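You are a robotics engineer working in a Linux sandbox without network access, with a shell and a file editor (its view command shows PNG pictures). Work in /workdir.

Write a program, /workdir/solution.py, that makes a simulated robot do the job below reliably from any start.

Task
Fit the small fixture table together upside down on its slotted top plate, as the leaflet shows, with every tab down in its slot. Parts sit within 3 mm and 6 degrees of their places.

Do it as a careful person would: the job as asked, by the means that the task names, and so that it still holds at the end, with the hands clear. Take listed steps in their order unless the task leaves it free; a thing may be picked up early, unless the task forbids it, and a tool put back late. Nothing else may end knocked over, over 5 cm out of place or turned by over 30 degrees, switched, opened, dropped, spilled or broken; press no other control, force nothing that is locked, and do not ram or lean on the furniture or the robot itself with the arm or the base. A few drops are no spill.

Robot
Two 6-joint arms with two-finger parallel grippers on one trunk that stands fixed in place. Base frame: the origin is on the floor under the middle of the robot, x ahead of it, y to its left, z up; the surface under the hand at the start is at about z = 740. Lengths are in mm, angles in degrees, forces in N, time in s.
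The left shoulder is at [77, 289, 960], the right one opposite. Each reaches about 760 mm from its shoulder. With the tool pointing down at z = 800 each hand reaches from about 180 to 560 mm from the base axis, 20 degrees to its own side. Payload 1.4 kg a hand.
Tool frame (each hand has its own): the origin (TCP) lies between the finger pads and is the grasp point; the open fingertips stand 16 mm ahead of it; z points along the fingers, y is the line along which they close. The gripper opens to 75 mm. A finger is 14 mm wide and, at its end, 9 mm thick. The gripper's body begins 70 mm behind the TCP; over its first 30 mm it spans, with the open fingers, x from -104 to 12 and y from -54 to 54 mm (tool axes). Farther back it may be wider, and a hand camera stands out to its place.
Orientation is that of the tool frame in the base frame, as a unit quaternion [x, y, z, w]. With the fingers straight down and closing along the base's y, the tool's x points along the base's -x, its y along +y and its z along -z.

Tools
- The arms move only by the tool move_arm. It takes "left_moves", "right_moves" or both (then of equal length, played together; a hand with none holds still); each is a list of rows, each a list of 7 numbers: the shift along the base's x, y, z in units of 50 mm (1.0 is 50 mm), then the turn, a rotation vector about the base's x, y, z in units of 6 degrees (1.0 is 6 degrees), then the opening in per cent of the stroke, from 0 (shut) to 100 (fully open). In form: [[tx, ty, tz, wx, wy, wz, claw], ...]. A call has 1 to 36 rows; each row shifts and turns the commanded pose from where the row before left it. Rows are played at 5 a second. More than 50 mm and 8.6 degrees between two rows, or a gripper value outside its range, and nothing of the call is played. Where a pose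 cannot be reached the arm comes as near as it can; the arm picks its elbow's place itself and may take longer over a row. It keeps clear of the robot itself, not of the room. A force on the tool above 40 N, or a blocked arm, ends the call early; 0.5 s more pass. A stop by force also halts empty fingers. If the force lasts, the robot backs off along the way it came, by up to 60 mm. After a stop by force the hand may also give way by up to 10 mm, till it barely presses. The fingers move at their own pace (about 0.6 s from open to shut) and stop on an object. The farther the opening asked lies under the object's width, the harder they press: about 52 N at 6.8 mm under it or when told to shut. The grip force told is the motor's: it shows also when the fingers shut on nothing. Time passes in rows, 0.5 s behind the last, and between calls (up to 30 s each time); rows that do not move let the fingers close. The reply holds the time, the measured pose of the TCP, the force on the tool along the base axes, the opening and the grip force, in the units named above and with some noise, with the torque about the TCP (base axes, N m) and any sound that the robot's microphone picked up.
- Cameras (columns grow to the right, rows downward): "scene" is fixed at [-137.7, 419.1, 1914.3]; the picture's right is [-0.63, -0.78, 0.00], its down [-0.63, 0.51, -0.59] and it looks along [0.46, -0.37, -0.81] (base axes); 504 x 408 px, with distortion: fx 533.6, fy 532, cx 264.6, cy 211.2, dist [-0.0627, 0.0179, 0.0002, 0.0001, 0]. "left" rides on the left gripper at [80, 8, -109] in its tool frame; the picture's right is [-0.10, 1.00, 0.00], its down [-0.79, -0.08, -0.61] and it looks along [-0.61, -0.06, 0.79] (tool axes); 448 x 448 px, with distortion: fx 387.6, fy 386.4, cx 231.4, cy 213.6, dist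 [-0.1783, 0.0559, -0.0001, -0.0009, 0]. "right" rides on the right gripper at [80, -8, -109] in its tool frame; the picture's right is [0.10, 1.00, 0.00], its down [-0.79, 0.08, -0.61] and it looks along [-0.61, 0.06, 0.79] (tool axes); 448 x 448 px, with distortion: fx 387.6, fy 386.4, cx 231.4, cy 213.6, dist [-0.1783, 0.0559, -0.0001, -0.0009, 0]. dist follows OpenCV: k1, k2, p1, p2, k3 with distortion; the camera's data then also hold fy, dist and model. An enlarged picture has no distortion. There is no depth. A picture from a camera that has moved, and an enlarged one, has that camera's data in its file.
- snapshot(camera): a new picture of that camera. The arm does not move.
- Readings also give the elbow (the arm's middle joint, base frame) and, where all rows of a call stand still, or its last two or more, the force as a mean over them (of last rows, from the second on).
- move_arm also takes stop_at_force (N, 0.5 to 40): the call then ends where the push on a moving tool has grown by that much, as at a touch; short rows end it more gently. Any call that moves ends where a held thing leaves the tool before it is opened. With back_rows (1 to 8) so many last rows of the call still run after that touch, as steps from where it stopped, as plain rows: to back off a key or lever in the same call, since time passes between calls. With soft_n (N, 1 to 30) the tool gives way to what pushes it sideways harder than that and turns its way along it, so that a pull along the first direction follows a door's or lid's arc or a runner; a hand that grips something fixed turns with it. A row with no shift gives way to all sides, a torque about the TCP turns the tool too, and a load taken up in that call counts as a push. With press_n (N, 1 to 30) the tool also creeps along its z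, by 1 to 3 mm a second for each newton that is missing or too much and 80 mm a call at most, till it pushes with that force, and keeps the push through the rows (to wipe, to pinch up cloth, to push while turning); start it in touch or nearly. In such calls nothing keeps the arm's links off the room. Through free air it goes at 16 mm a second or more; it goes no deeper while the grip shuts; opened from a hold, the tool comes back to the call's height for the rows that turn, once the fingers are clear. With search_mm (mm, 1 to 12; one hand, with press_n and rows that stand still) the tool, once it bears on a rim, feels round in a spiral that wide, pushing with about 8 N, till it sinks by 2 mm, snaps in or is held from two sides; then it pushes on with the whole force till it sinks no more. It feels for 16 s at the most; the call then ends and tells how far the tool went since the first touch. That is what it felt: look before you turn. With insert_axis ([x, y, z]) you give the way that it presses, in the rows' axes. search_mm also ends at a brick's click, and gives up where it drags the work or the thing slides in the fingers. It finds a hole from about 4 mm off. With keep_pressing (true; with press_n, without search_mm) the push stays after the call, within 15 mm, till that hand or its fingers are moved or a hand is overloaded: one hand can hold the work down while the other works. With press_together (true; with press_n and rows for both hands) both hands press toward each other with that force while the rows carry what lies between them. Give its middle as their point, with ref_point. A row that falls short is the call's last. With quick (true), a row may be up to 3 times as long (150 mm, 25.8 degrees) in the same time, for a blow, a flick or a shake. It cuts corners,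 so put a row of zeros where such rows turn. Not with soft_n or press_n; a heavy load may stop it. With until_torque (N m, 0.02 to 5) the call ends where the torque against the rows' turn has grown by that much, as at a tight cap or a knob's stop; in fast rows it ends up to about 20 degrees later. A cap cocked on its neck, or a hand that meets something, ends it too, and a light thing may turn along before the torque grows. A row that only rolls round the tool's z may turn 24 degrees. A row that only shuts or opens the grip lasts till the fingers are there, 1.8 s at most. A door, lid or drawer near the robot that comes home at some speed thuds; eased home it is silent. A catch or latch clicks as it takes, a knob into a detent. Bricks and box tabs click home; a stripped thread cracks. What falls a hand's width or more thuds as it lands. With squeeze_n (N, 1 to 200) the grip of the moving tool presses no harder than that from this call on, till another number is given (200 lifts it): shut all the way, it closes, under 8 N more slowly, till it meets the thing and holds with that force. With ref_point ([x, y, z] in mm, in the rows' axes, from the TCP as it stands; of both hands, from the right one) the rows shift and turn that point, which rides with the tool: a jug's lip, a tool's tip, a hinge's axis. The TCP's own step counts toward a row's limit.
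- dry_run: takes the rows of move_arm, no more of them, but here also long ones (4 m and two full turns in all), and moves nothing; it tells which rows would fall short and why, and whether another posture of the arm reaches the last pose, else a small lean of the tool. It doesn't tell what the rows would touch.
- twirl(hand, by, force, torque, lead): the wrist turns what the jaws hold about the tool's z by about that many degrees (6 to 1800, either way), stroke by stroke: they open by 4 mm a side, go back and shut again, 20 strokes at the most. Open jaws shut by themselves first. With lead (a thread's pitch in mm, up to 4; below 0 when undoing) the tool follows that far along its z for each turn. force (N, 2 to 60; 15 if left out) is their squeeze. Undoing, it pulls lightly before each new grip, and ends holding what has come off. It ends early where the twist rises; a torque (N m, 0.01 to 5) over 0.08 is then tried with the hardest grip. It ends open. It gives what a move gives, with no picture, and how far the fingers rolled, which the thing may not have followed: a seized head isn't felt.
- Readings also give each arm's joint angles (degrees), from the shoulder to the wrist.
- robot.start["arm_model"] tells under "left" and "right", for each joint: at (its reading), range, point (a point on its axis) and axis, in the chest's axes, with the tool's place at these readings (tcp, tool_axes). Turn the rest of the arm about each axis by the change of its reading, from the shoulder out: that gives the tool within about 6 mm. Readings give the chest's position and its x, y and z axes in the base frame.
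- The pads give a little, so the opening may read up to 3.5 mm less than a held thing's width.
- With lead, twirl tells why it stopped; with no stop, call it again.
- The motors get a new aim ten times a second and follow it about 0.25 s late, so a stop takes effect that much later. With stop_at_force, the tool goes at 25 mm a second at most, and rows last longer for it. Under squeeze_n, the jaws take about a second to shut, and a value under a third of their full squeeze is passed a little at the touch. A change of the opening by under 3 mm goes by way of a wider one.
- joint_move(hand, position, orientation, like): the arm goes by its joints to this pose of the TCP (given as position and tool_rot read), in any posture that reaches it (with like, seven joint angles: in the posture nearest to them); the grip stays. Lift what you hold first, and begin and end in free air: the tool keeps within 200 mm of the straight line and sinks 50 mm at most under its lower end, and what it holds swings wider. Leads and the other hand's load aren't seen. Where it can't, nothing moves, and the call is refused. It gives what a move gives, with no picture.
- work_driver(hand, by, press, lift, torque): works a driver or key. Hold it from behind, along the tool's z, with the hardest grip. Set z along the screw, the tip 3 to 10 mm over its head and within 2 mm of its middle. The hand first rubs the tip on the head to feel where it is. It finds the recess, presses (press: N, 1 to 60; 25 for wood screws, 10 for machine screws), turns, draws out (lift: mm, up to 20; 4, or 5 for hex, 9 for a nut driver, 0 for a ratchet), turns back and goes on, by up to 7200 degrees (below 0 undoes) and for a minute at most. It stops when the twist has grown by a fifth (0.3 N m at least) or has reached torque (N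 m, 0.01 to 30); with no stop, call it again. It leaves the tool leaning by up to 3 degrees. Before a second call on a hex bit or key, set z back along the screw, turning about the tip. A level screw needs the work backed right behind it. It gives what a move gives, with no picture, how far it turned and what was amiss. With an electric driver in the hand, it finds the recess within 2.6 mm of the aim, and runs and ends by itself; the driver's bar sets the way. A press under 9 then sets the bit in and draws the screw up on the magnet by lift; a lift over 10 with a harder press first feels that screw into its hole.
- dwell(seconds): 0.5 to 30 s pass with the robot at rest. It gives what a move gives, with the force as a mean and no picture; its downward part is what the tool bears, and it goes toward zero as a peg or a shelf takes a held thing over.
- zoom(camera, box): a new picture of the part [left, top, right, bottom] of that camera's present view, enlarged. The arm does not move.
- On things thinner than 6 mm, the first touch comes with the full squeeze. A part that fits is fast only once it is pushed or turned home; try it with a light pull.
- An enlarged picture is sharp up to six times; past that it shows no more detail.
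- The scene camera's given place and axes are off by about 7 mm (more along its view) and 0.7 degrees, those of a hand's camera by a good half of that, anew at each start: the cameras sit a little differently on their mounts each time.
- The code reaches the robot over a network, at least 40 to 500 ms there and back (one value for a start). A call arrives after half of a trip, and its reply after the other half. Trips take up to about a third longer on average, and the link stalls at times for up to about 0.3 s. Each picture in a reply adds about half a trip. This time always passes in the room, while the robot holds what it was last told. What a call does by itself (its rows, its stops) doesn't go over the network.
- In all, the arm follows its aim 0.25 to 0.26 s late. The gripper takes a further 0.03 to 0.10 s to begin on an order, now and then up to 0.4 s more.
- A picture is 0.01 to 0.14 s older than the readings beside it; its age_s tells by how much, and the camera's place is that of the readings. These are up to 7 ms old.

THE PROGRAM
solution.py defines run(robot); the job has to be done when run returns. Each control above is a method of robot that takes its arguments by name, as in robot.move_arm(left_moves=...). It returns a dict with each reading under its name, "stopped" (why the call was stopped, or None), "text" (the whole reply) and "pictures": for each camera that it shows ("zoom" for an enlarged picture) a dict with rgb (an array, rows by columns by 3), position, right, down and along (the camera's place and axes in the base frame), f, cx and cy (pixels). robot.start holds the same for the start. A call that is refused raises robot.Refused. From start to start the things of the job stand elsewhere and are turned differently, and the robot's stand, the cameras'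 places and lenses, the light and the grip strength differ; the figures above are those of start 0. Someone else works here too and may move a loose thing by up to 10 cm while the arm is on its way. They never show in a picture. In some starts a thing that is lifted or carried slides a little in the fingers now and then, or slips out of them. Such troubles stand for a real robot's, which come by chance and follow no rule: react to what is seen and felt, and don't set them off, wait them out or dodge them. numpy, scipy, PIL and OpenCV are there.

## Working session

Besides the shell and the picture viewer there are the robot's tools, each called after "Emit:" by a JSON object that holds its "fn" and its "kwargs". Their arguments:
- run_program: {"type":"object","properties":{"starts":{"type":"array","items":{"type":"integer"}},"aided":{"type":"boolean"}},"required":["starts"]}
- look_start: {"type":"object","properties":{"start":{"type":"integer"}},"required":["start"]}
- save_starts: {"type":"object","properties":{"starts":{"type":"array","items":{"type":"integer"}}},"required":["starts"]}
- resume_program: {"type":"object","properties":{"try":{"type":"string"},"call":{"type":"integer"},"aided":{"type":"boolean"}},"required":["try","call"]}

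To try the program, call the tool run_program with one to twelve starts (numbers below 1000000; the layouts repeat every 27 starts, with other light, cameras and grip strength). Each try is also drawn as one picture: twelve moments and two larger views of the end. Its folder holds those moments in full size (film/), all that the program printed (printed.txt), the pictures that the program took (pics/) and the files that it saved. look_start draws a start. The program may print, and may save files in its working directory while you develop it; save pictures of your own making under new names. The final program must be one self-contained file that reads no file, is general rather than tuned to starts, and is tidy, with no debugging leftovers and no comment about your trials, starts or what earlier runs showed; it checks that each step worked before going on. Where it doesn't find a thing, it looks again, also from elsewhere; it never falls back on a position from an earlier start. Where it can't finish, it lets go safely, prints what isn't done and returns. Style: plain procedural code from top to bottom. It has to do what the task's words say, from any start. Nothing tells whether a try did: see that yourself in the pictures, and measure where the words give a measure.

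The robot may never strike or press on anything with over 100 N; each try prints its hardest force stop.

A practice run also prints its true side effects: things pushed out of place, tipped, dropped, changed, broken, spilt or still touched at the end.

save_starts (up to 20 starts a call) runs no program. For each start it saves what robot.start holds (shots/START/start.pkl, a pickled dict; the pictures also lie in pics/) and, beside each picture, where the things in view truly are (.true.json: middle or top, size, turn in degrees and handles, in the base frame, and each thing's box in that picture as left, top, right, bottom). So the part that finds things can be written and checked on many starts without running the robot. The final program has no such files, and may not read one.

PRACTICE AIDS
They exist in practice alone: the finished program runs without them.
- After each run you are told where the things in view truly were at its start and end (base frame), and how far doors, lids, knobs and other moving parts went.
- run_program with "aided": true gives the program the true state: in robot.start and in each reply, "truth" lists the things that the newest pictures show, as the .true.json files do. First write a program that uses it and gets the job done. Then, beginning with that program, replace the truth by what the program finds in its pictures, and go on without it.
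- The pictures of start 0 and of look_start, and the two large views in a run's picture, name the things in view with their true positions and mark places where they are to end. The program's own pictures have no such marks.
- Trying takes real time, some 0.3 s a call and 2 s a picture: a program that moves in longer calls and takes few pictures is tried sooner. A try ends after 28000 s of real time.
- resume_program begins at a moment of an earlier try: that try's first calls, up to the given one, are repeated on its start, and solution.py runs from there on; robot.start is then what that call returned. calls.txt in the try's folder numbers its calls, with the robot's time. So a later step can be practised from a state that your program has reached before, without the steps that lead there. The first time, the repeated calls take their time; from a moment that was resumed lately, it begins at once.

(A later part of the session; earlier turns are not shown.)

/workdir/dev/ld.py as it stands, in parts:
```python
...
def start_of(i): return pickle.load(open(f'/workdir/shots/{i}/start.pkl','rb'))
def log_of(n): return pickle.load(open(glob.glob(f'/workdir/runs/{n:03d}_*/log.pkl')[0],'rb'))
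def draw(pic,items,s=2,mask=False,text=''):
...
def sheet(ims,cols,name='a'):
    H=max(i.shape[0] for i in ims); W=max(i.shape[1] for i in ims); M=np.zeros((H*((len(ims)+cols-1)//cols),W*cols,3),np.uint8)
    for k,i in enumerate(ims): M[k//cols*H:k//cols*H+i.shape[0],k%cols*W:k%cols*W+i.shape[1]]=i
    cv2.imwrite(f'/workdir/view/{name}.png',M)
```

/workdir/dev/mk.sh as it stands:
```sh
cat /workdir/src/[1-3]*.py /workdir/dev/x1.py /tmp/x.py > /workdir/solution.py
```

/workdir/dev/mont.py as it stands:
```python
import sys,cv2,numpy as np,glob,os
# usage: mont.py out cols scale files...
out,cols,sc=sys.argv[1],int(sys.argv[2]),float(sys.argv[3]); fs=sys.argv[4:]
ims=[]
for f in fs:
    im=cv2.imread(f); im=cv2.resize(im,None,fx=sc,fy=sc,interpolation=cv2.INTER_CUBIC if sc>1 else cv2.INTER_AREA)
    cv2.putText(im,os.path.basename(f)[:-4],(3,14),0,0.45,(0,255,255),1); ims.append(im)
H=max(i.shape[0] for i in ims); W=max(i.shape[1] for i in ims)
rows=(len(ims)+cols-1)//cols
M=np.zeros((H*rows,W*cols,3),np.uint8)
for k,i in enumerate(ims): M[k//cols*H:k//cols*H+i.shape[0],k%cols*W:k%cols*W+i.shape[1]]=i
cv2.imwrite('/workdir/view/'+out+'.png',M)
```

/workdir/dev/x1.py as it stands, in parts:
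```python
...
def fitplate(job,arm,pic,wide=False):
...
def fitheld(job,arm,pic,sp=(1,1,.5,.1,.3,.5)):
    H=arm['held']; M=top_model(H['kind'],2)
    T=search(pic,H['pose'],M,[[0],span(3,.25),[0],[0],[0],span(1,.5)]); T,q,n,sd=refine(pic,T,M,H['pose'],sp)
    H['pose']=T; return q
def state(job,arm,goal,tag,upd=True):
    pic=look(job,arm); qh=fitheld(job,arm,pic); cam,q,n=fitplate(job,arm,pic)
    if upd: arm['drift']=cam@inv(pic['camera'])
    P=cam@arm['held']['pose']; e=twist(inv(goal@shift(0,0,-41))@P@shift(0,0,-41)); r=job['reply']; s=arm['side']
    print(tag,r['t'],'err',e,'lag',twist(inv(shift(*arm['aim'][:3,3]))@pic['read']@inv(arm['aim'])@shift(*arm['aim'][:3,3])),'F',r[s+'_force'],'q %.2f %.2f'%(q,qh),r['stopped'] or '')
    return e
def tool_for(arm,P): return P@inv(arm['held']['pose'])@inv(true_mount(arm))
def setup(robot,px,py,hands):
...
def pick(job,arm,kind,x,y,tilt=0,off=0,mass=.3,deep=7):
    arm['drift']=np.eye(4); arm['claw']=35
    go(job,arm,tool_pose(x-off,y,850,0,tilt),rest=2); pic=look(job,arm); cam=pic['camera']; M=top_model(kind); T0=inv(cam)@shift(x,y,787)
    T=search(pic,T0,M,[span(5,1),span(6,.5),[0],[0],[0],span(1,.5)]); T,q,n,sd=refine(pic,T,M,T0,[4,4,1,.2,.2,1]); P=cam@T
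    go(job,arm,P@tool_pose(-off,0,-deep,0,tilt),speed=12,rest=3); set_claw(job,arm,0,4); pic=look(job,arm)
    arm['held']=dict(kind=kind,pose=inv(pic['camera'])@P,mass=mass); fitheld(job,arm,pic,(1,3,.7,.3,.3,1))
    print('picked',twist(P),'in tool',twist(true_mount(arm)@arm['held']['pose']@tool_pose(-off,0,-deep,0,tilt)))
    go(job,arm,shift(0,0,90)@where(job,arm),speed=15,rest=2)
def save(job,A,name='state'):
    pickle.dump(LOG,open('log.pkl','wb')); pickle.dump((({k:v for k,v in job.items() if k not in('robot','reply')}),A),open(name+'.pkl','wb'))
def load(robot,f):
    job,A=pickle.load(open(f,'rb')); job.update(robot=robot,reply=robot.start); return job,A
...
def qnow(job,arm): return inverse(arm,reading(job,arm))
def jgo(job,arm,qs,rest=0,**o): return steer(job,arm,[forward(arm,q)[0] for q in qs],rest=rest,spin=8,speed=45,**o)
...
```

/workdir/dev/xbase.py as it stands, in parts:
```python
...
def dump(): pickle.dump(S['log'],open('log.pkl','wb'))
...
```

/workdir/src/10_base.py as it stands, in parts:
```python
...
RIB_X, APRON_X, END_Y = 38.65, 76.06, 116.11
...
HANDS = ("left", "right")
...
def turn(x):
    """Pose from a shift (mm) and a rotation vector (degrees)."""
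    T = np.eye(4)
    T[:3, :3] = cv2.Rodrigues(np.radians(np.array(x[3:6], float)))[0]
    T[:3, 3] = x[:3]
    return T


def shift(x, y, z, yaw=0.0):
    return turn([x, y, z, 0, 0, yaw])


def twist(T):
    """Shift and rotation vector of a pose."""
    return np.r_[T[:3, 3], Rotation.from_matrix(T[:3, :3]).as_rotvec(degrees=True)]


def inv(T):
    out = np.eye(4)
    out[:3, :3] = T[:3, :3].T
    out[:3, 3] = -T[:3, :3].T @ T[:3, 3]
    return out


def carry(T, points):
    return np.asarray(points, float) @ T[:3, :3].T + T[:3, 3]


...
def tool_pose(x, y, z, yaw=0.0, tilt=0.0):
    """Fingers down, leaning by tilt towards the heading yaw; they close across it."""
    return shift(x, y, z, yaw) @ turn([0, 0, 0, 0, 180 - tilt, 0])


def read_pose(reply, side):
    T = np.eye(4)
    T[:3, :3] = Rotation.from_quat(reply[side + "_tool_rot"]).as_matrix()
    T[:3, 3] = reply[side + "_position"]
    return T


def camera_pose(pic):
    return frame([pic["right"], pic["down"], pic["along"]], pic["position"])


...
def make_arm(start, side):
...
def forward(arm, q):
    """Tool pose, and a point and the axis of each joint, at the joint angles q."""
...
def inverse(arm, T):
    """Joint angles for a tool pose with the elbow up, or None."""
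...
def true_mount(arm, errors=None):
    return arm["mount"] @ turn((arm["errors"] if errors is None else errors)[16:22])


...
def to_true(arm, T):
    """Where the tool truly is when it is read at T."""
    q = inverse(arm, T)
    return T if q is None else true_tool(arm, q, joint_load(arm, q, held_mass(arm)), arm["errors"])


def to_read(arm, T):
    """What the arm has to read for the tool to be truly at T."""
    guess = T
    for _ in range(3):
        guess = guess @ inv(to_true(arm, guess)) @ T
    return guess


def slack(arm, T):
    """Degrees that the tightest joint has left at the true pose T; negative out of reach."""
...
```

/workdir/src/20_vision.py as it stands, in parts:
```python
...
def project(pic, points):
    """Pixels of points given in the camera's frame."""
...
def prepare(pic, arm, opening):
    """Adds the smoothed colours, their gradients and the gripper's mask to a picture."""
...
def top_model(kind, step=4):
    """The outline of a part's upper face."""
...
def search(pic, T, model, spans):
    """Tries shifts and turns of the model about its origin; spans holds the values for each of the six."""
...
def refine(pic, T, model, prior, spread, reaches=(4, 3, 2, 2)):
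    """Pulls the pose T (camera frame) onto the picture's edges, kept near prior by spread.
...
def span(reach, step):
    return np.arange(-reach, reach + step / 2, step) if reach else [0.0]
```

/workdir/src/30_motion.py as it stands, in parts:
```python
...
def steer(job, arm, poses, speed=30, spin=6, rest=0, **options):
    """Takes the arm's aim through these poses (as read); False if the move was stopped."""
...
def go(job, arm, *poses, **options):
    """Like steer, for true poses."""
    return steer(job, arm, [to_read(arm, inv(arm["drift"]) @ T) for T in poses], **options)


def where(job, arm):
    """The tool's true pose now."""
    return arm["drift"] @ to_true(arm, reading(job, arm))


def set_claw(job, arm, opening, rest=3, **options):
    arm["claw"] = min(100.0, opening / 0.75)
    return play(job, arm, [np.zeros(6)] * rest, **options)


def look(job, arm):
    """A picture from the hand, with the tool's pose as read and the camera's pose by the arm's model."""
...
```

View /workdir/view/out.png

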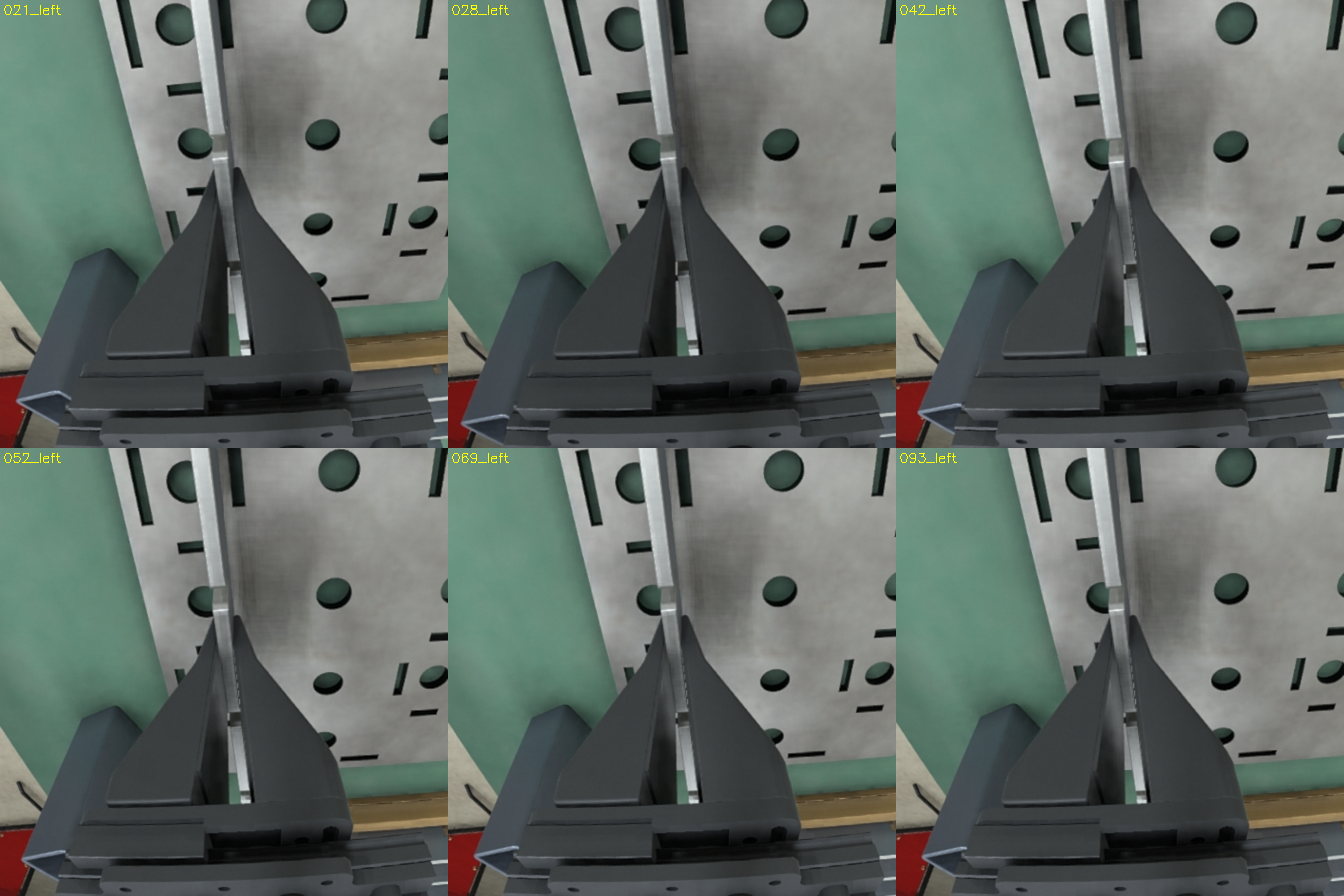

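```bash
cd /workdir && P=runs/015_start12/pics; rm view/out.png; python3 dev/mont.py out 3 1 $P/012_left.png $P/015_left.png $P/019_left.png
```

```text
(no output)
```

View /workdir/view/out.png

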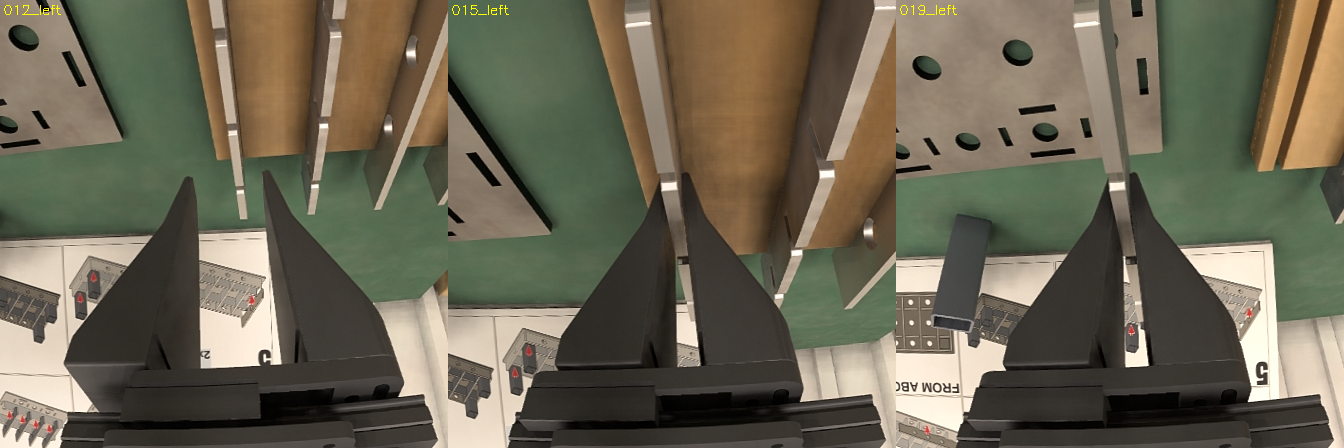

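```bash
cd /workdir && cat > /tmp/x.py <<'E'
def run(robot):
    job=dict(robot=robot,reply=robot.start); A={h:make_arm(robot.start,h) for h in HANDS}; L,R=A['left'],A['right']; D=[]
    steer(job,R,[tool_pose(380,-300,960,40,30),tool_pose(360,-230,980,85,50)],rest=2)
    for yaw,claw in ((0,75),(85,75),(85,5),(-90,26)):
        steer(job,L,[tool_pose(340,130,930,yaw,0)],rest=2); set_claw(job,L,claw); r=job['reply']
        p=robot.snapshot(camera='right')['pictures']['right']; z=robot.zoom(camera='right',box=[100,40,360,300])['pictures']['zoom']
        D.append((read_pose(r,'left'),p,z))
    pickle.dump((A,D),open('log.pkl','wb'))
E
sh dev/mk.sh; cat > /tmp/t.py <<'E'
exec(open('/workdir/dev/ld.py').read())
s=start_of(12); a=make_arm(s,'right'); l=make_arm(s,'left')
print(a['range'].T); print(a['points'],a['axes'])
for T in [tool_pose(380,-300,960,40,30),tool_pose(360,-230,980,85,50)]: print(inverse(a,T),slack(a,T))
for y in (0,85,-90): print(inverse(l,tool_pose(340,130,930,y,0)))
E
python3 /tmp/t.py
```

```text
[[-148.  -88.    2.  -88.    2. -118.]
 [ 173.  118.  175.   88.  178.  118.]]
[[  60.  -299.9  919.2]
 [  77.3 -310.   960.1]
 [ 175.3 -367.6 1198.3]
 [ 392.8 -495.2 1192.5]
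 [ 427.7 -515.7 1119. ]
 [ 393.6 -496.6 1083.2]] [[ 0.    0.    1.  ]
 [ 0.51  0.86  0.  ]
 [ 0.51  0.86  0.  ]
 [ 0.51  0.86  0.  ]
 [-0.86  0.51 -0.01]
 [ 0.   -0.02 -1.  ]]
[ -5.8   -2.43 112.83  47.68  68.99 -41.69] 40.32026498835873
[ -5.65   5.04 105.19  70.54  40.   -91.01] 17.458931142698063
[27.7  21.36 90.53 68.11 90.   27.7 ]
[ 24.     9.47 105.77  64.76  90.   109.01]
[ 37.39  18.44  94.5   67.06  90.   -52.6 ]
```

Emit:
{"fn": "run_program", "kwargs": {"starts": [12]}}

```text
start 12: the program ran to its end; ended at 28 s after 17 calls; force stops 0; side effects: none; picture: runs/016_start12/film.png
truly, at the start (base frame, mm): long rib middle [454.0, 307.0, 767.0], turned 0.0 degrees; long rib middle [454.0, 261.0, 767.0], turned 0.0 degrees; cross rib middle [494.0, -125.0, 767.0], turned 0.0 degrees; cross rib middle [494.0, -165.0, 767.0], turned 0.0 degrees; cross rib middle [494.0, -205.0, 767.0], turned 0.0 degrees; cross rib middle [494.0, -245.0, 767.0], turned 0.0 degrees; long apron middle [454.0, 399.0, 767.0], turned 0.0 degrees; long apron middle [454.0, 353.0, 767.0], turned 0.0 degrees; short apron middle [494.0, -285.0, 767.0], turned 0.0 degrees; short apron middle [494.0, -325.0, 767.0], turned 0.0 degrees; square leg middle [600.0, 16.0, 785.0], turned 60.0 degrees; square leg middle [351.0, -346.0, 785.0], turned 0.0 degrees; drive roll middle [359.0, -575.0, 746.0], turned -90.0 degrees; pressure arm middle [446.0, -600.0, 754.0], turned -86.0 degrees; slotted top plate middle [439.0, 60.0, 743.0], turned -90.0 degrees; drive roll middle [359.0, -655.0, 746.0], turned -90.0 degrees
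truly, at the end (base frame, mm): long rib middle [454.0, 307.0, 767.0], turned 0.0 degrees; long rib middle [454.0, 261.0, 767.0], turned 0.0 degrees; cross rib middle [494.0, -125.0, 767.0], turned 0.0 degrees; cross rib middle [494.0, -165.0, 767.0], turned 0.0 degrees; cross rib middle [494.0, -205.0, 767.0], turned 0.0 degrees; cross rib middle [494.0, -245.0, 767.0], turned 0.0 degrees; long apron middle [454.0, 399.0, 767.0], turned 0.0 degrees; long apron middle [454.0, 353.0, 767.0], turned 0.0 degrees; short apron middle [494.0, -285.0, 767.0], turned 0.0 degrees; short apron middle [494.0, -325.0, 767.0], turned 0.0 degrees; square leg middle [336.0, -166.0, 785.0], turned 74.0 degrees; square leg middle [317.0, -105.0, 785.0], turned 129.0 degrees; square leg middle [600.0, 16.0, 785.0], turned 60.0 degrees; square leg middle [351.0, -346.0, 785.0], turned 0.0 degrees; slotted top plate middle [439.0, 60.0, 743.0], turned -90.0 degrees; leaflet middle [747.0, 73.0, 873.0], turned -93.0 degrees
```

```bash
cd /workdir && cat > /tmp/t.py <<'E'
exec(open('/workdir/dev/ld.py').read())
A,D=log_of(16); ims=[]
for k,(T,p,z) in enumerate(D):
    C=camera_pose(p); 
    if k==0: g=[(x,0,zz) for x in range(-120,121,20) for zz in range(-220,21,20)]
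    else: g=[(0,y,zz) for y in range(-80,81,20) for zz in range(-220,21,20)]
    px=project(p,carry(inv(C)@T,g)); c=project(p,carry(inv(C)@T,[(80,8,-109),(0,0,0)]))
    im=draw(p,[(px,(0,255,255)),(c,(0,0,255))],2); ims.append(im[:640,100:800])
sheet(ims,2)
E
python3 /tmp/t.py
```

```text
(no output)
```

View /workdir/view/a.png

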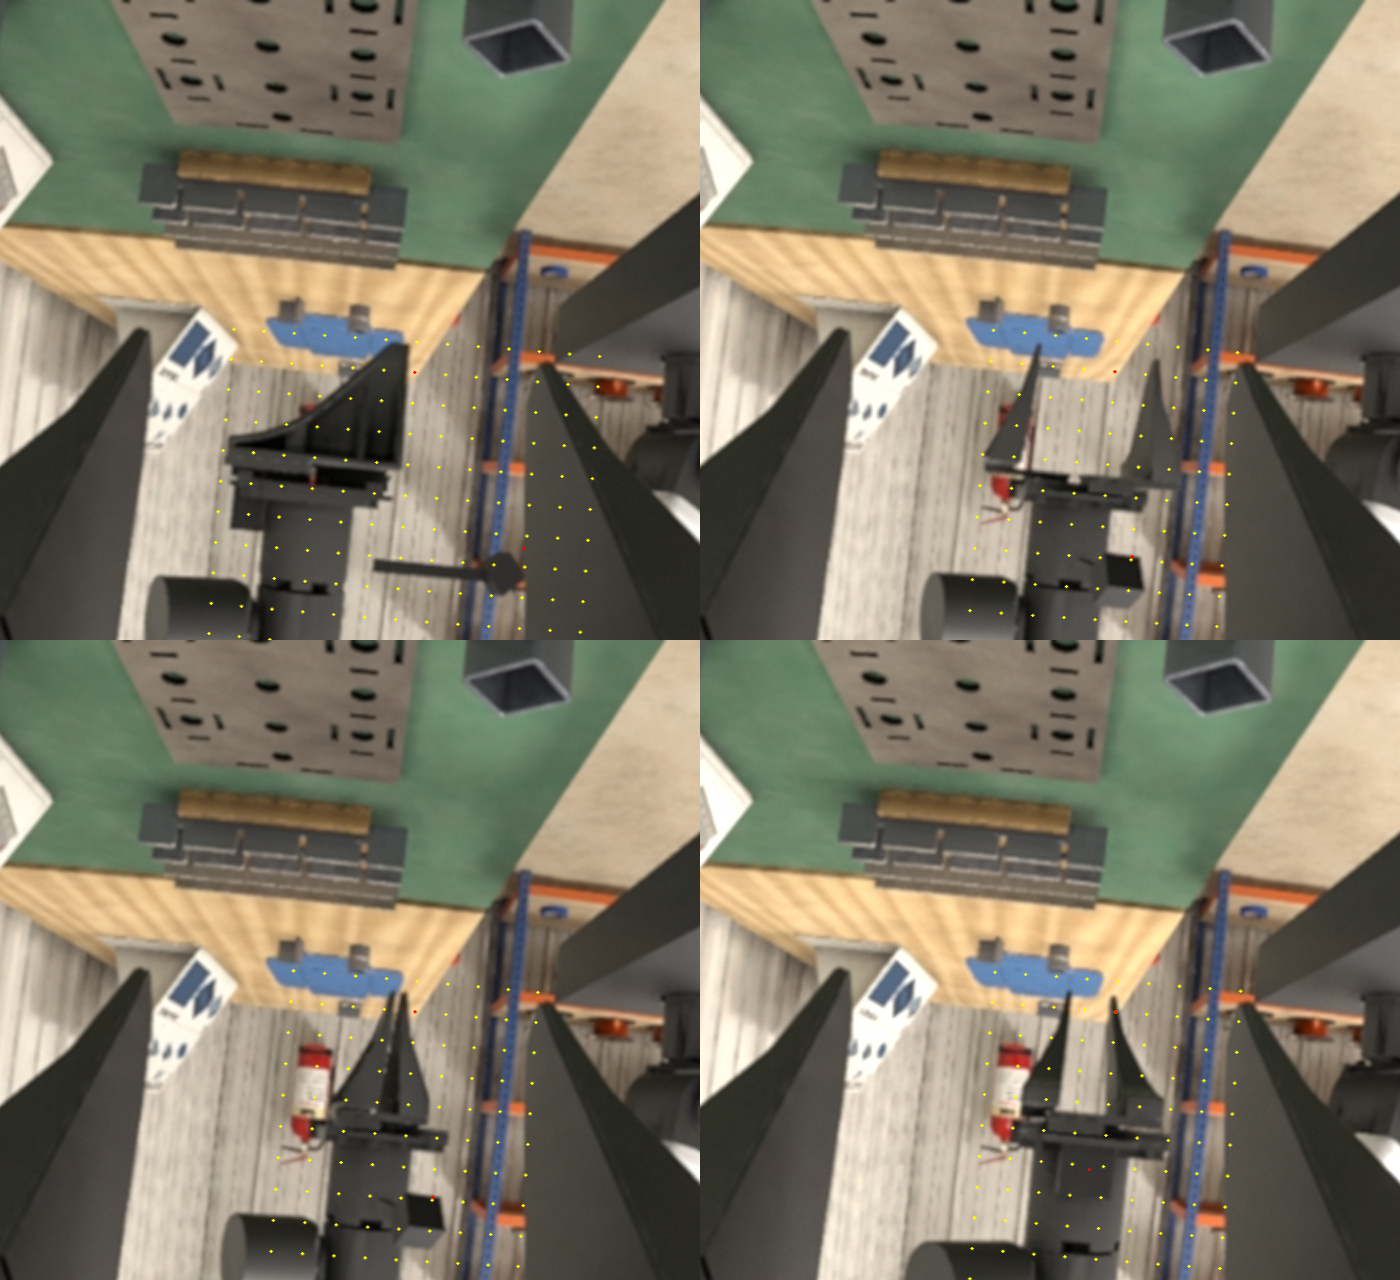

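```bash
cd /workdir && cat >> dev/x1.py <<'E'
KP=np.array([80,80,80,10,10,10.])
def qcmd(arm,T,F=(0,0,0),at=None,M=(0,0,0)):
    q=inverse(arm,to_read(arm,inv(arm['drift'])@T)); X,p,w=forward(arm,q); X0=X@inv(T); tau=w@np.array(M,float)
    if at is not None: tau=tau+np.cross(w,(carry(X0,at)-p)/1000)@np.array(F,float)
    if arm['held']: tau=tau+np.cross(w,(carry(X@true_mount(arm)@arm['held']['pose'],[0,0,-18])-p)/1000)@[0,0,9.81*arm['held']['mass']]
    return q+np.degrees(tau/KP)+arm.get('lead',0)
def run_q(job,arm,keys,rest=0,**o):
    q0=inverse(arm,arm['aim']); qs=[]
    for q,n in keys:
        qs+=[q0+(q-q0)*(i+1)/n for i in range(n)]; q0=q
    return jgo(job,arm,qs,rest,**o)
def part_now(job,arm): return where(job,arm)@true_mount(arm)@arm['held']['pose']
def see(job,arm):
    pic=look(job,arm); cam,q,n=fitplate(job,arm,pic); 
    if q>.6: arm['drift']=cam@inv(pic['camera'])
    return pic
def trim(job,arm,T,gain=1):
    e=inverse(arm,to_read(arm,inv(arm['drift'])@T))-qnow(job,arm); arm['lead']=arm.get('lead',0)+gain*e
def perr(job,arm,goal): return twist(inv(goal@shift(0,0,-41))@part_now(job,arm)@shift(0,0,-41))
E
cat > /tmp/x.py <<'E'
def run(robot):
    px,py=439,60; job,A=setup(robot,px,py,['left']); arm=A['left']
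    pick(job,arm,'long rib',px+15,py+201,15,0,.3,14)
    goal=shift(px-RIB_X,py,746+36,-90)
    go(job,arm,tool_for(arm,shift(0,0,90)@goal)); T=tool_for(arm,shift(0,0,25)@goal); run_q(job,arm,[(qcmd(arm,T),8)],2)
    pic=see(job,arm); print(fitheld(job,arm,pic,(1,2,2,.3,1,1)),perr(job,arm,goal)); save(job,A); job['reply']=robot.dwell(seconds=.5)
E
sh dev/mk.sh
```

```text
(no output)
```

Emit:
{"fn": "run_program", "kwargs": {"starts": [12]}}

```text
start 12: the program ran to its end; ended at 36 s after 17 calls; force stops 0; side effects: ft rib1 is still touched; picture: runs/017_start12/film.png
truly, at the start (base frame, mm): long rib middle [454.0, 307.0, 767.0], turned 0.0 degrees; long rib middle [454.0, 261.0, 767.0], turned 0.0 degrees; cross rib middle [494.0, -125.0, 767.0], turned 0.0 degrees; cross rib middle [494.0, -165.0, 767.0], turned 0.0 degrees; cross rib middle [494.0, -205.0, 767.0], turned 0.0 degrees; cross rib middle [494.0, -245.0, 767.0], turned 0.0 degrees; long apron middle [454.0, 399.0, 767.0], turned 0.0 degrees; long apron middle [454.0, 353.0, 767.0], turned 0.0 degrees; short apron middle [494.0, -285.0, 767.0], turned 0.0 degrees; short apron middle [494.0, -325.0, 767.0], turned 0.0 degrees; square leg middle [600.0, 16.0, 785.0], turned 60.0 degrees; square leg middle [351.0, -346.0, 785.0], turned 0.0 degrees; drive roll middle [359.0, -575.0, 746.0], turned -90.0 degrees; pressure arm middle [446.0, -600.0, 754.0], turned -86.0 degrees; slotted top plate middle [439.0, 60.0, 743.0], turned -90.0 degrees; drive roll middle [359.0, -655.0, 746.0], turned -90.0 degrees
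truly, at the end (base frame, mm): long rib middle [454.0, 307.0, 767.0], turned 0.0 degrees; long rib middle [403.0, 60.0, 788.0], turned -90.0 degrees; cross rib middle [494.0, -125.0, 767.0], turned 0.0 degrees; cross rib middle [494.0, -165.0, 767.0], turned 0.0 degrees; cross rib middle [494.0, -205.0, 767.0], turned 0.0 degrees; cross rib middle [494.0, -245.0, 767.0], turned 0.0 degrees; long apron middle [454.0, 399.0, 767.0], turned 0.0 degrees; long apron middle [454.0, 353.0, 767.0], turned 0.0 degrees; short apron middle [494.0, -285.0, 767.0], turned 0.0 degrees; short apron middle [494.0, -325.0, 767.0], turned 0.0 degrees; square leg middle [317.0, -105.0, 785.0], turned 129.0 degrees; square leg middle [600.0, 16.0, 785.0], turned 60.0 degrees; square leg middle [351.0, -346.0, 785.0], turned 0.0 degrees; slotted top plate middle [439.0, 60.0, 743.0], turned -90.0 degrees; drive roll middle [359.0, -575.0, 746.0], turned -90.0 degrees; pressure arm middle [446.0, -600.0, 754.0], turned -86.0 degrees
left 1.0 321 [ 0.27 -0.23 -0.71 -0.21  1.45 -1.84 -0.59 -0.15 -0.04 -0.35  0.63 -1.93 -1.29  0.17 -0.17 -0.01  0.96 -1.69  0.45 -0.22  0.14  0.1 ]
picked [454.06 262.05 787.62  -0.    -0.05  -0.07] in tool [ 1.35 -0.65  5.41  0.17  0.24  0.03]
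0.9583333333333334 [ 1.77  2.28 22.8   0.25 -0.75 -0.13]
```

```bash
cd /workdir && ls runs/017_start12/pics | grep left.png | tr '\n' ' '; cat > /tmp/t.py <<'E'
exec(open('/workdir/dev/ld.py').read())
import json
job,A=pickle.load(open('runs/017_start12/state.pkl','rb')); arm=A['left']; L=log_of(17); e=L[-1]; pic=prepare(dict(e['pic']),arm,4.3)
M=top_model('long rib',2); H=arm['held']['pose']; print(twist(e['cam']@H))
px=project(pic,carry(H,M[:,:3]))
Ht=inv(e['cam'])@shift(0,1.8,3.7)@e['cam']@H; px2=project(pic,carry(Ht,M[:,:3]))
a=draw(pic,[],6); b=draw(pic,[(px,(0,255,255)),(px2,(0,0,255))],6)
sheet([a[:1100,1100:1500],b[:1100,1100:1500],a[1100:2200,1200:1600],b[1100:2200,1200:1600]],4)
E
python3 /tmp/t.py
```

```text
000_left.png 002_left.png 005_left.png 008_left.png 012_left.png 015_left.png 021_left.png [402.72  57.98 804.57  -0.3   -0.65 -90.11]
```

View /workdir/view/a.png

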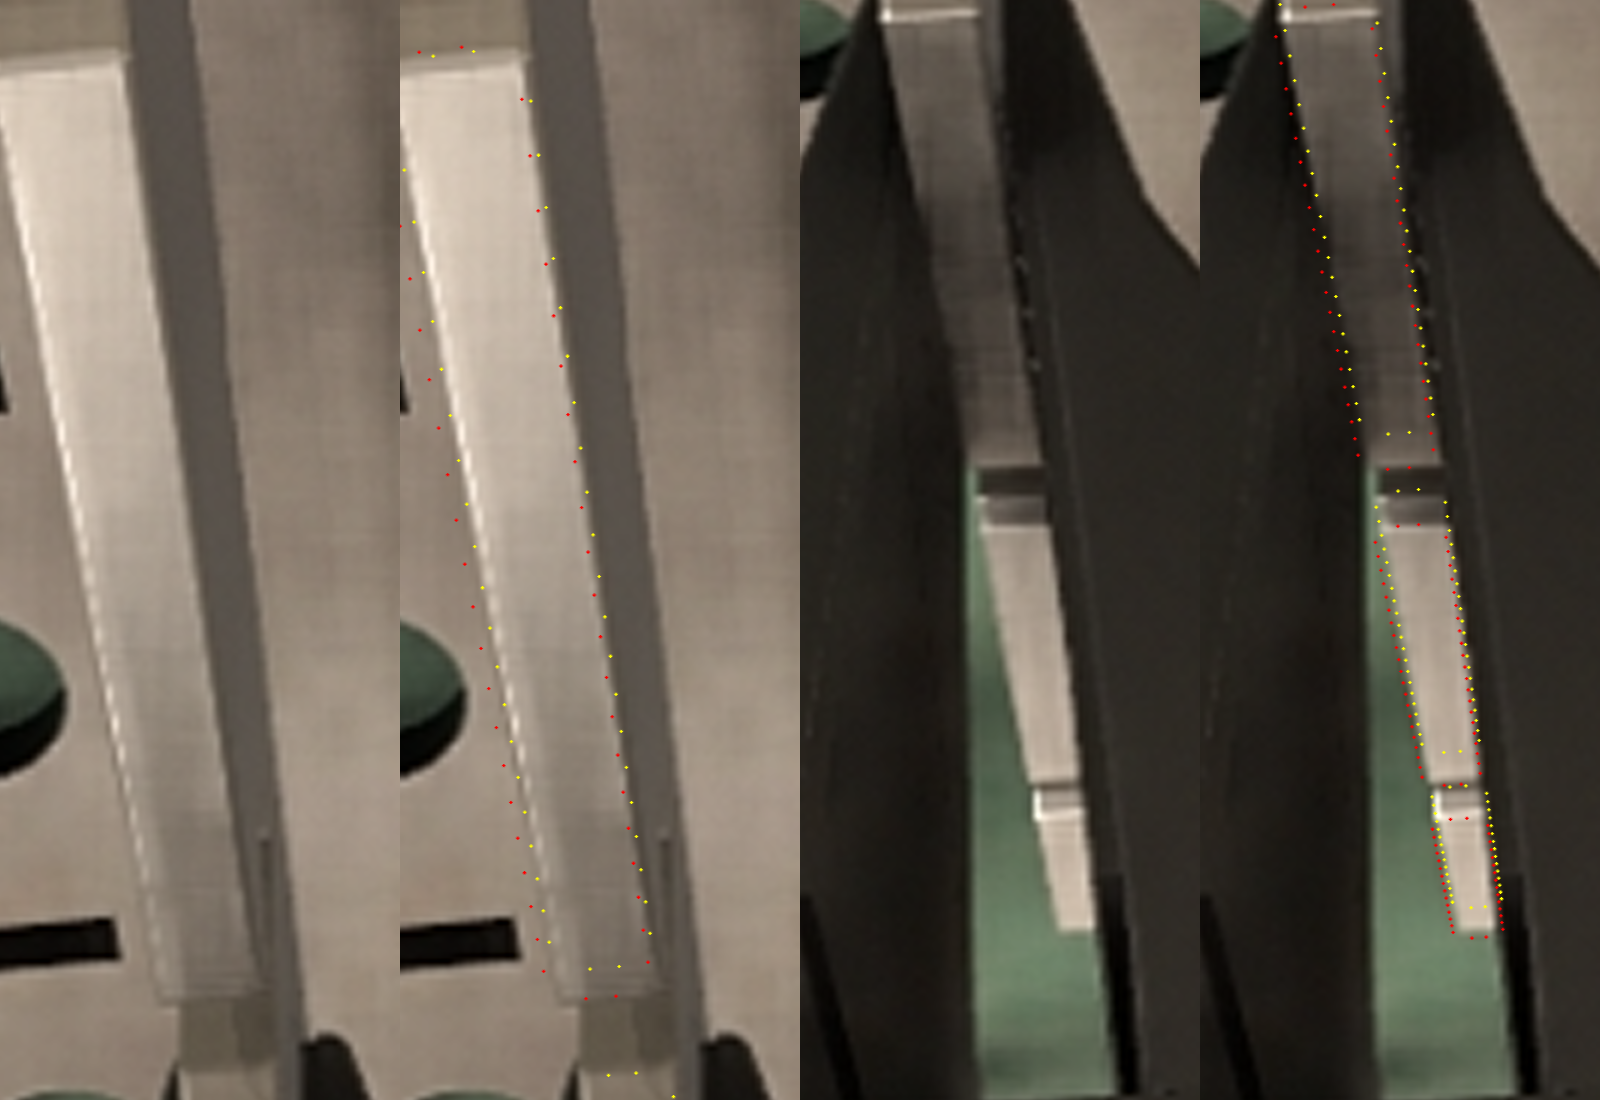

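```bash
cd /workdir && cat >> dev/x1.py <<'E'
def fitheld(job,arm,pic,sp=(3,1,3,.1,1,.5)):
    H=arm['held']; M=top_model(H['kind'],3); p=dict(pic); p['hidden']=np.zeros_like(pic['hidden']); p['hidden'][350:]=True
    T=search(p,H['pose'],M,[[0],span(3,.25),[0],[0],[0],span(1,.5)]); T,q,n,sd=refine(p,T,M,T,(.1,1,.1,.1,.1,.5))
    ends=M[np.abs(M[:,6])>.5]; T=search(p,T,ends,[span(4,.25),[0],span(5,.25),[0],[0],[0]])
    M=np.vstack([M]+[ends]*3); T,q,n,sd=refine(p,T,M,T,sp,(2,2,2)); H['pose']=T; return q
E
cat > /tmp/x.py <<'E'
def run(robot):
    job,A=load(robot,'/workdir/runs/017_start12/state.pkl'); arm=A['left']; goal=shift(439-RIB_X,60,782,-90); B=goal@shift(0,0,-41); D=[]
    pic=see(job,arm); print(fitheld(job,arm,pic),perr(job,arm,goal))
    def P(x,y,z,lean=0,pitch=0,yaw=0): return B@turn([x,y,z,lean,pitch,yaw])@shift(0,0,41)
    def Q(p,f=(0,0,0)): return qcmd(arm,tool_for(arm,p),B[:3,:3]@f,(p@shift(0,0,-41))[:3,3])
    def rep(tag,vis=False):
        r=job['reply']; e=perr(job,arm,goal); s=''
        if vis: d=arm['drift']; see(job,arm); s=perr(job,arm,goal)[:3]; arm['drift']=d
        D.append((inverse(arm,arm['aim']),qnow(job,arm),r.get('left_mean force'),r['left_ft_torque']))
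        print('%-6s'%tag,r['t'],e,'F',np.array(r['left_force'])@B[:3,:3],s,r['stopped'] or '')
    for k,dx in enumerate((0,0,0)):
        p=P(dx,-2.5,9,-3); run_q(job,arm,[(Q(p),4)],1); see(job,arm)
        for i in range(3):
            trim(job,arm,tool_for(arm,p),.7); run_q(job,arm,[(Q(p),2)],1)
        rep('hover')
        run_q(job,arm,[(Q(P(dx,-2.5,5,-3),(0,0,-3)),6)],2); rep('land',1)
        run_q(job,arm,[(Q(P(dx,2,3,-3),(0,2,-3)),10)],2); rep('sweep',1)
        run_q(job,arm,[(Q(P(0,0,0,0),(0,0,-6)),6)],2); rep('press',1)
        if k==2:
            for f in ((3,0,-6),(-3,0,-6),(0,3,-6),(0,-3,-6),(0,0,-12)): run_q(job,arm,[(Q(P(0,0,0,0),f),6)],3); rep('push',1)
        run_q(job,arm,[(Q(P(0,0,0,0)),4),(Q(P(0,0,15,0)),5)],1)
    pickle.dump((A,D),open('log.pkl','wb'))
E
sh dev/mk.sh; tail -2 runs/017_start12/calls.txt
```

```text
16 34.4 s snapshot
17 35.9 s dwell
```

Emit:
{"fn": "resume_program", "kwargs": {"try": "runs/017_start12", "call": 22}}

```text
refused: call: 1 to 17 in that try
```

Emit:
{"fn": "resume_program", "kwargs": {"try": "runs/017_start12", "call": 17}}

```text
start 12: the program ran to its end; ended at 106 s after 47 calls; force stops 0; side effects: ft rib1 is still touched; picture: runs/018_start12/film.png
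truly, at the start (base frame, mm): long rib middle [454.0, 307.0, 767.0], turned 0.0 degrees; long rib middle [454.0, 261.0, 767.0], turned 0.0 degrees; cross rib middle [494.0, -125.0, 767.0], turned 0.0 degrees; cross rib middle [494.0, -165.0, 767.0], turned 0.0 degrees; cross rib middle [494.0, -205.0, 767.0], turned 0.0 degrees; cross rib middle [494.0, -245.0, 767.0], turned 0.0 degrees; long apron middle [454.0, 399.0, 767.0], turned 0.0 degrees; long apron middle [454.0, 353.0, 767.0], turned 0.0 degrees; short apron middle [494.0, -285.0, 767.0], turned 0.0 degrees; short apron middle [494.0, -325.0, 767.0], turned 0.0 degrees; square leg middle [600.0, 16.0, 785.0], turned 60.0 degrees; square leg middle [351.0, -346.0, 785.0], turned 0.0 degrees; drive roll middle [359.0, -575.0, 746.0], turned -90.0 degrees; pressure arm middle [446.0, -600.0, 754.0], turned -86.0 degrees; slotted top plate middle [439.0, 60.0, 743.0], turned -90.0 degrees; drive roll middle [359.0, -655.0, 746.0], turned -90.0 degrees
truly, at the end (base frame, mm): long rib middle [454.0, 307.0, 767.0], turned 0.0 degrees; long rib middle [398.0, 66.0, 774.0], turned -90.0 degrees; cross rib middle [494.0, -125.0, 767.0], turned 0.0 degrees; cross rib middle [494.0, -165.0, 767.0], turned 0.0 degrees; cross rib middle [494.0, -205.0, 767.0], turned 0.0 degrees; cross rib middle [494.0, -245.0, 767.0], turned 0.0 degrees; long apron middle [454.0, 399.0, 767.0], turned 0.0 degrees; long apron middle [454.0, 353.0, 767.0], turned 0.0 degrees; short apron middle [494.0, -285.0, 767.0], turned 0.0 degrees; short apron middle [494.0, -325.0, 767.0], turned 0.0 degrees; square leg middle [317.0, -105.0, 785.0], turned 129.0 degrees; square leg middle [600.0, 16.0, 785.0], turned 60.0 degrees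; square leg middle [351.0, -346.0, 785.0], turned 0.0 degrees; slotted top plate middle [439.0, 60.0, 743.0], turned -90.0 degrees; drive roll middle [359.0, -575.0, 746.0], turned -90.0 degrees; pressure arm middle [446.0, -600.0, 754.0], turned -86.0 degrees
0.8452380952380952 [ 4.8   2.91 22.24  0.24 -1.01 -0.08]
hover  42.0 [ 0.37 -1.61  9.1  -3.14  0.04  0.35] F [ 2.3  2.8 -2.4]  
land   44.4 [-1.46 -4.1   2.91 -3.43  0.51  0.23] F [ 0.6  0.6 -0.4] [-1.7  -3.93  3.07] 
sweep  48.0 [ 0.96 10.02  1.61 -1.75 -0.32  0.05] F [-1.3 -2.2 -1.1] [2.1  9.31 1.88] 
press  50.8 [ 3.75  9.38  0.51  1.06 -0.83  0.19] F [-0.6  1.9  3.9] [ 3.15 11.58  1.46] 
hover  60.4 [-0.36 -2.51  7.95 -3.31 -0.14  0.14] F [ 1.5 -0.2 -3.6]  
land   62.7 [-2.57 -5.4   2.46 -3.77  0.32  0.07] F [ 0.1 -0.6 -1.5] [-2.9  -5.48  2.79] 
sweep  66.3 [-0.23 10.24  2.12 -1.7  -0.25  0.03] F [-0.3 -1.4 -2.5] [0.07 9.74 2.55] 
press  69.1 [ 1.73  8.08  0.24  0.86 -0.85  0.3 ] F [0.8 4.4 1.8] [ 0.59 10.07  1.31] 
hover  78.6 [-0.24 -2.35  8.53 -3.13 -0.05 -0.14] F [ 0.6  0.8 -3.3]  
land   81.0 [-2.24 -4.14  2.54 -3.61  0.25 -0.05] F [1.2 0.2 0.4] [-2.71 -4.57  2.87] 
sweep  84.6 [ 1.31 12.99  1.53 -1.13 -0.55 -0.2 ] F [-1.3 -2.7 -1.1] [ 1.85 12.53  1.9 ] 
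press  87.5 [ 3.05 10.12  0.15  1.24 -0.9  -0.37] F [0.8 3.1 3.8] [ 1.96 11.98  1.35] 
push   90.5 [ 6.93  7.72  0.32  1.28 -1.08 -0.6 ] F [-2.9 -0.9  2.2] [4.64 9.83 1.12] 
push   93.5 [-0.21  6.75 -0.26  0.86 -0.28  0.23] F [1.3 0.5 3.8] [2.79 7.86 1.03] 
push   96.6 [ 1.77 10.26  0.35  1.62 -0.66 -0.15] F [-0.7 -2.3  2.7] [2.74 9.28 1.36] 
push   99.6 [ 2.25 -5.2   0.01 -1.5  -0.67 -0.08] F [0.4 3.1 4.6] [ 1.58 -1.78  1.26] 
push   102.7 [ 1.82 -2.43 -0.68 -1.02 -0.5  -0.02] F [-1.8 -1.5  9.1] [ 1.94 -1.51  1.31]
```

```bash
cd /workdir && cat >> dev/ld.py <<'E'
import json
def pic_of(run,name,arm=None,opening=5):
    f=glob.glob(f'/workdir/runs/{run}*/pics/{name}.json')[0]; p=json.load(open(f)); p['rgb']=cv2.imread(f[:-4]+'png')[:,:,::-1].copy()
    if arm:
        prepare(p,arm,opening); p['read']=camera_pose(p)@inv(arm['mount']); p['camera']=to_true(arm,p['read'])@true_mount(arm)
    return p
E
cat runs/017_start12/pics/015_left.json; cat > /tmp/t.py <<'E'
exec(open('/workdir/dev/ld.py').read())
job,A=pickle.load(open('runs/017_start12/state.pkl','rb')); arm=A['left']; L=log_of(17); e=L[-1]; H=arm['held']['pose']; arm['held']=None
Ht=inv(e['cam'])@shift(0,1.8,3.7)@e['cam']@H
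a=pic_of('017','012_left',arm,26); b=pic_of('017','015_left',arm); P=shift(454.06,262.05,787.62); H0=inv(b['camera'])@P
print(twist(inv(Ht)@H0),twist(inv(Ht)@H))
M=top_model('long rib',2); 
ia=draw(a,[(project(a,carry(inv(a['camera'])@P,M[:,:3])),(0,255,255))],5); ib=draw(b,[(project(b,carry(H0,M[:,:3])),(0,255,255)),(project(b,carry(Ht,M[:,:3])),(0,0,255))],5)
sheet([ia[:1100,1000:1350],ib[:1100,900:1250],ib[900:2000,1000:1350]],3)
E
python3 /tmp/t.py
```

```text
{"position": [349.6, 267.4, 863.0], "right": [0.0666, 0.9978, -0.0066], "down": [0.6021, -0.0348, 0.7977], "along": [0.7956, -0.0571, -0.603], "f": 387.6, "cx": 231.4, "cy": 213.6, "fy": 386.4, "dist": [-0.1783, 0.0559, -0.0001, -0.0009, 0], "model": "radial", "age_s": 0.045}[-2.36  0.57  0.79 -0.05  0.73  0.38] [ 1.76 -0.01 -3.72  0.    0.    0.  ]
```

View /workdir/view/a.png

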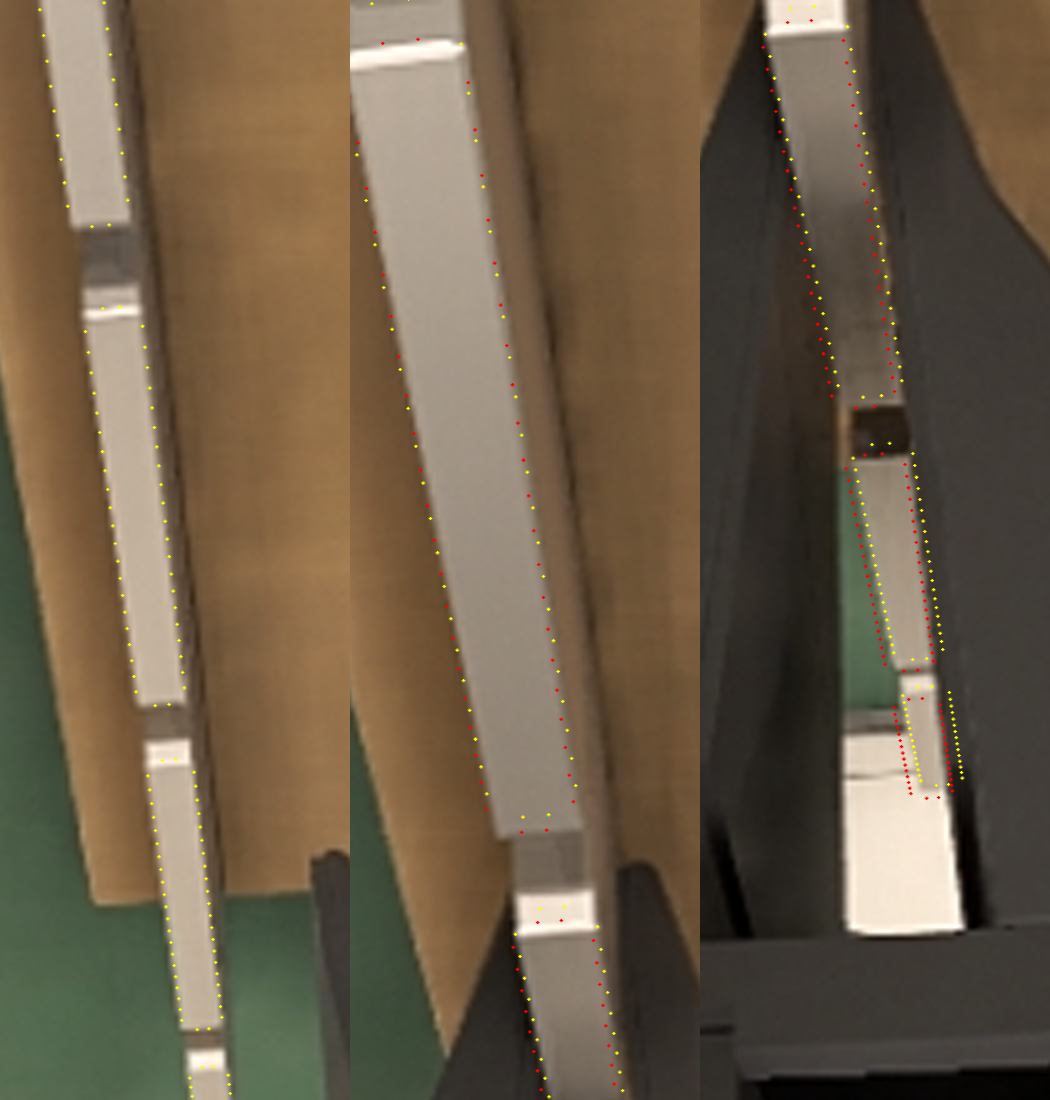

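```bash
cd /workdir && cat > /tmp/x.py <<'E'
def run(robot):
    job,A=load(robot,'/workdir/runs/017_start12/state.pkl'); arm=A['left']; goal=shift(439-RIB_X,60,782,-90); B=goal@shift(0,0,-41)
    arm['held']['pose']=arm['held']['pose']@shift(-1.8,0,3.2); see(job,arm)
    def P(x,y,z,lean=0,pitch=0,yaw=0): return B@turn([x,y,z,lean,pitch,yaw])@shift(0,0,41)
    def Q(p,f=(0,0,0)): return qcmd(arm,tool_for(arm,p),B[:3,:3]@f,(p@shift(0,0,-41))[:3,3])
    def rep(tag,vis=False):
        r=job['reply']; e=perr(job,arm,goal); s=''
        if vis: d=arm['drift']; see(job,arm); s=perr(job,arm,goal); arm['drift']=d
        print('%-6s'%tag,r['t'],e[:3],s,r['stopped'] or '')
    for k,(dx,pit) in enumerate(((0,0),(0,0),(1.5,0),(-1.5,0),(-3,2.5),(3,-2.5))):
        p=P(dx+1.5,-1.5,9,-3,pit); run_q(job,arm,[(Q(p),4)],1)
        for i in range(2):
            trim(job,arm,tool_for(arm,p),.6); run_q(job,arm,[(Q(p),2)],1)
        run_q(job,arm,[(Q(P(dx+1.5,-1.5,5,-3,pit),(0,0,-3)),6)]); rep('land',1)
        run_q(job,arm,[(Q(P(dx,4,3,-3,pit),(0,.5,-3)),8)]); rep('sweep',1)
        run_q(job,arm,[(Q(P(-dx,3,2,-2,pit),(0,.5,-4)),5),(Q(P(0,0,0,0),(0,0,-6)),6)]); rep('press',1)
        run_q(job,arm,[(Q(P(0,0,0,0)),4),(Q(P(0,0,15,0)),5)],1)
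E
sh dev/mk.sh
```

```text
(no output)
```

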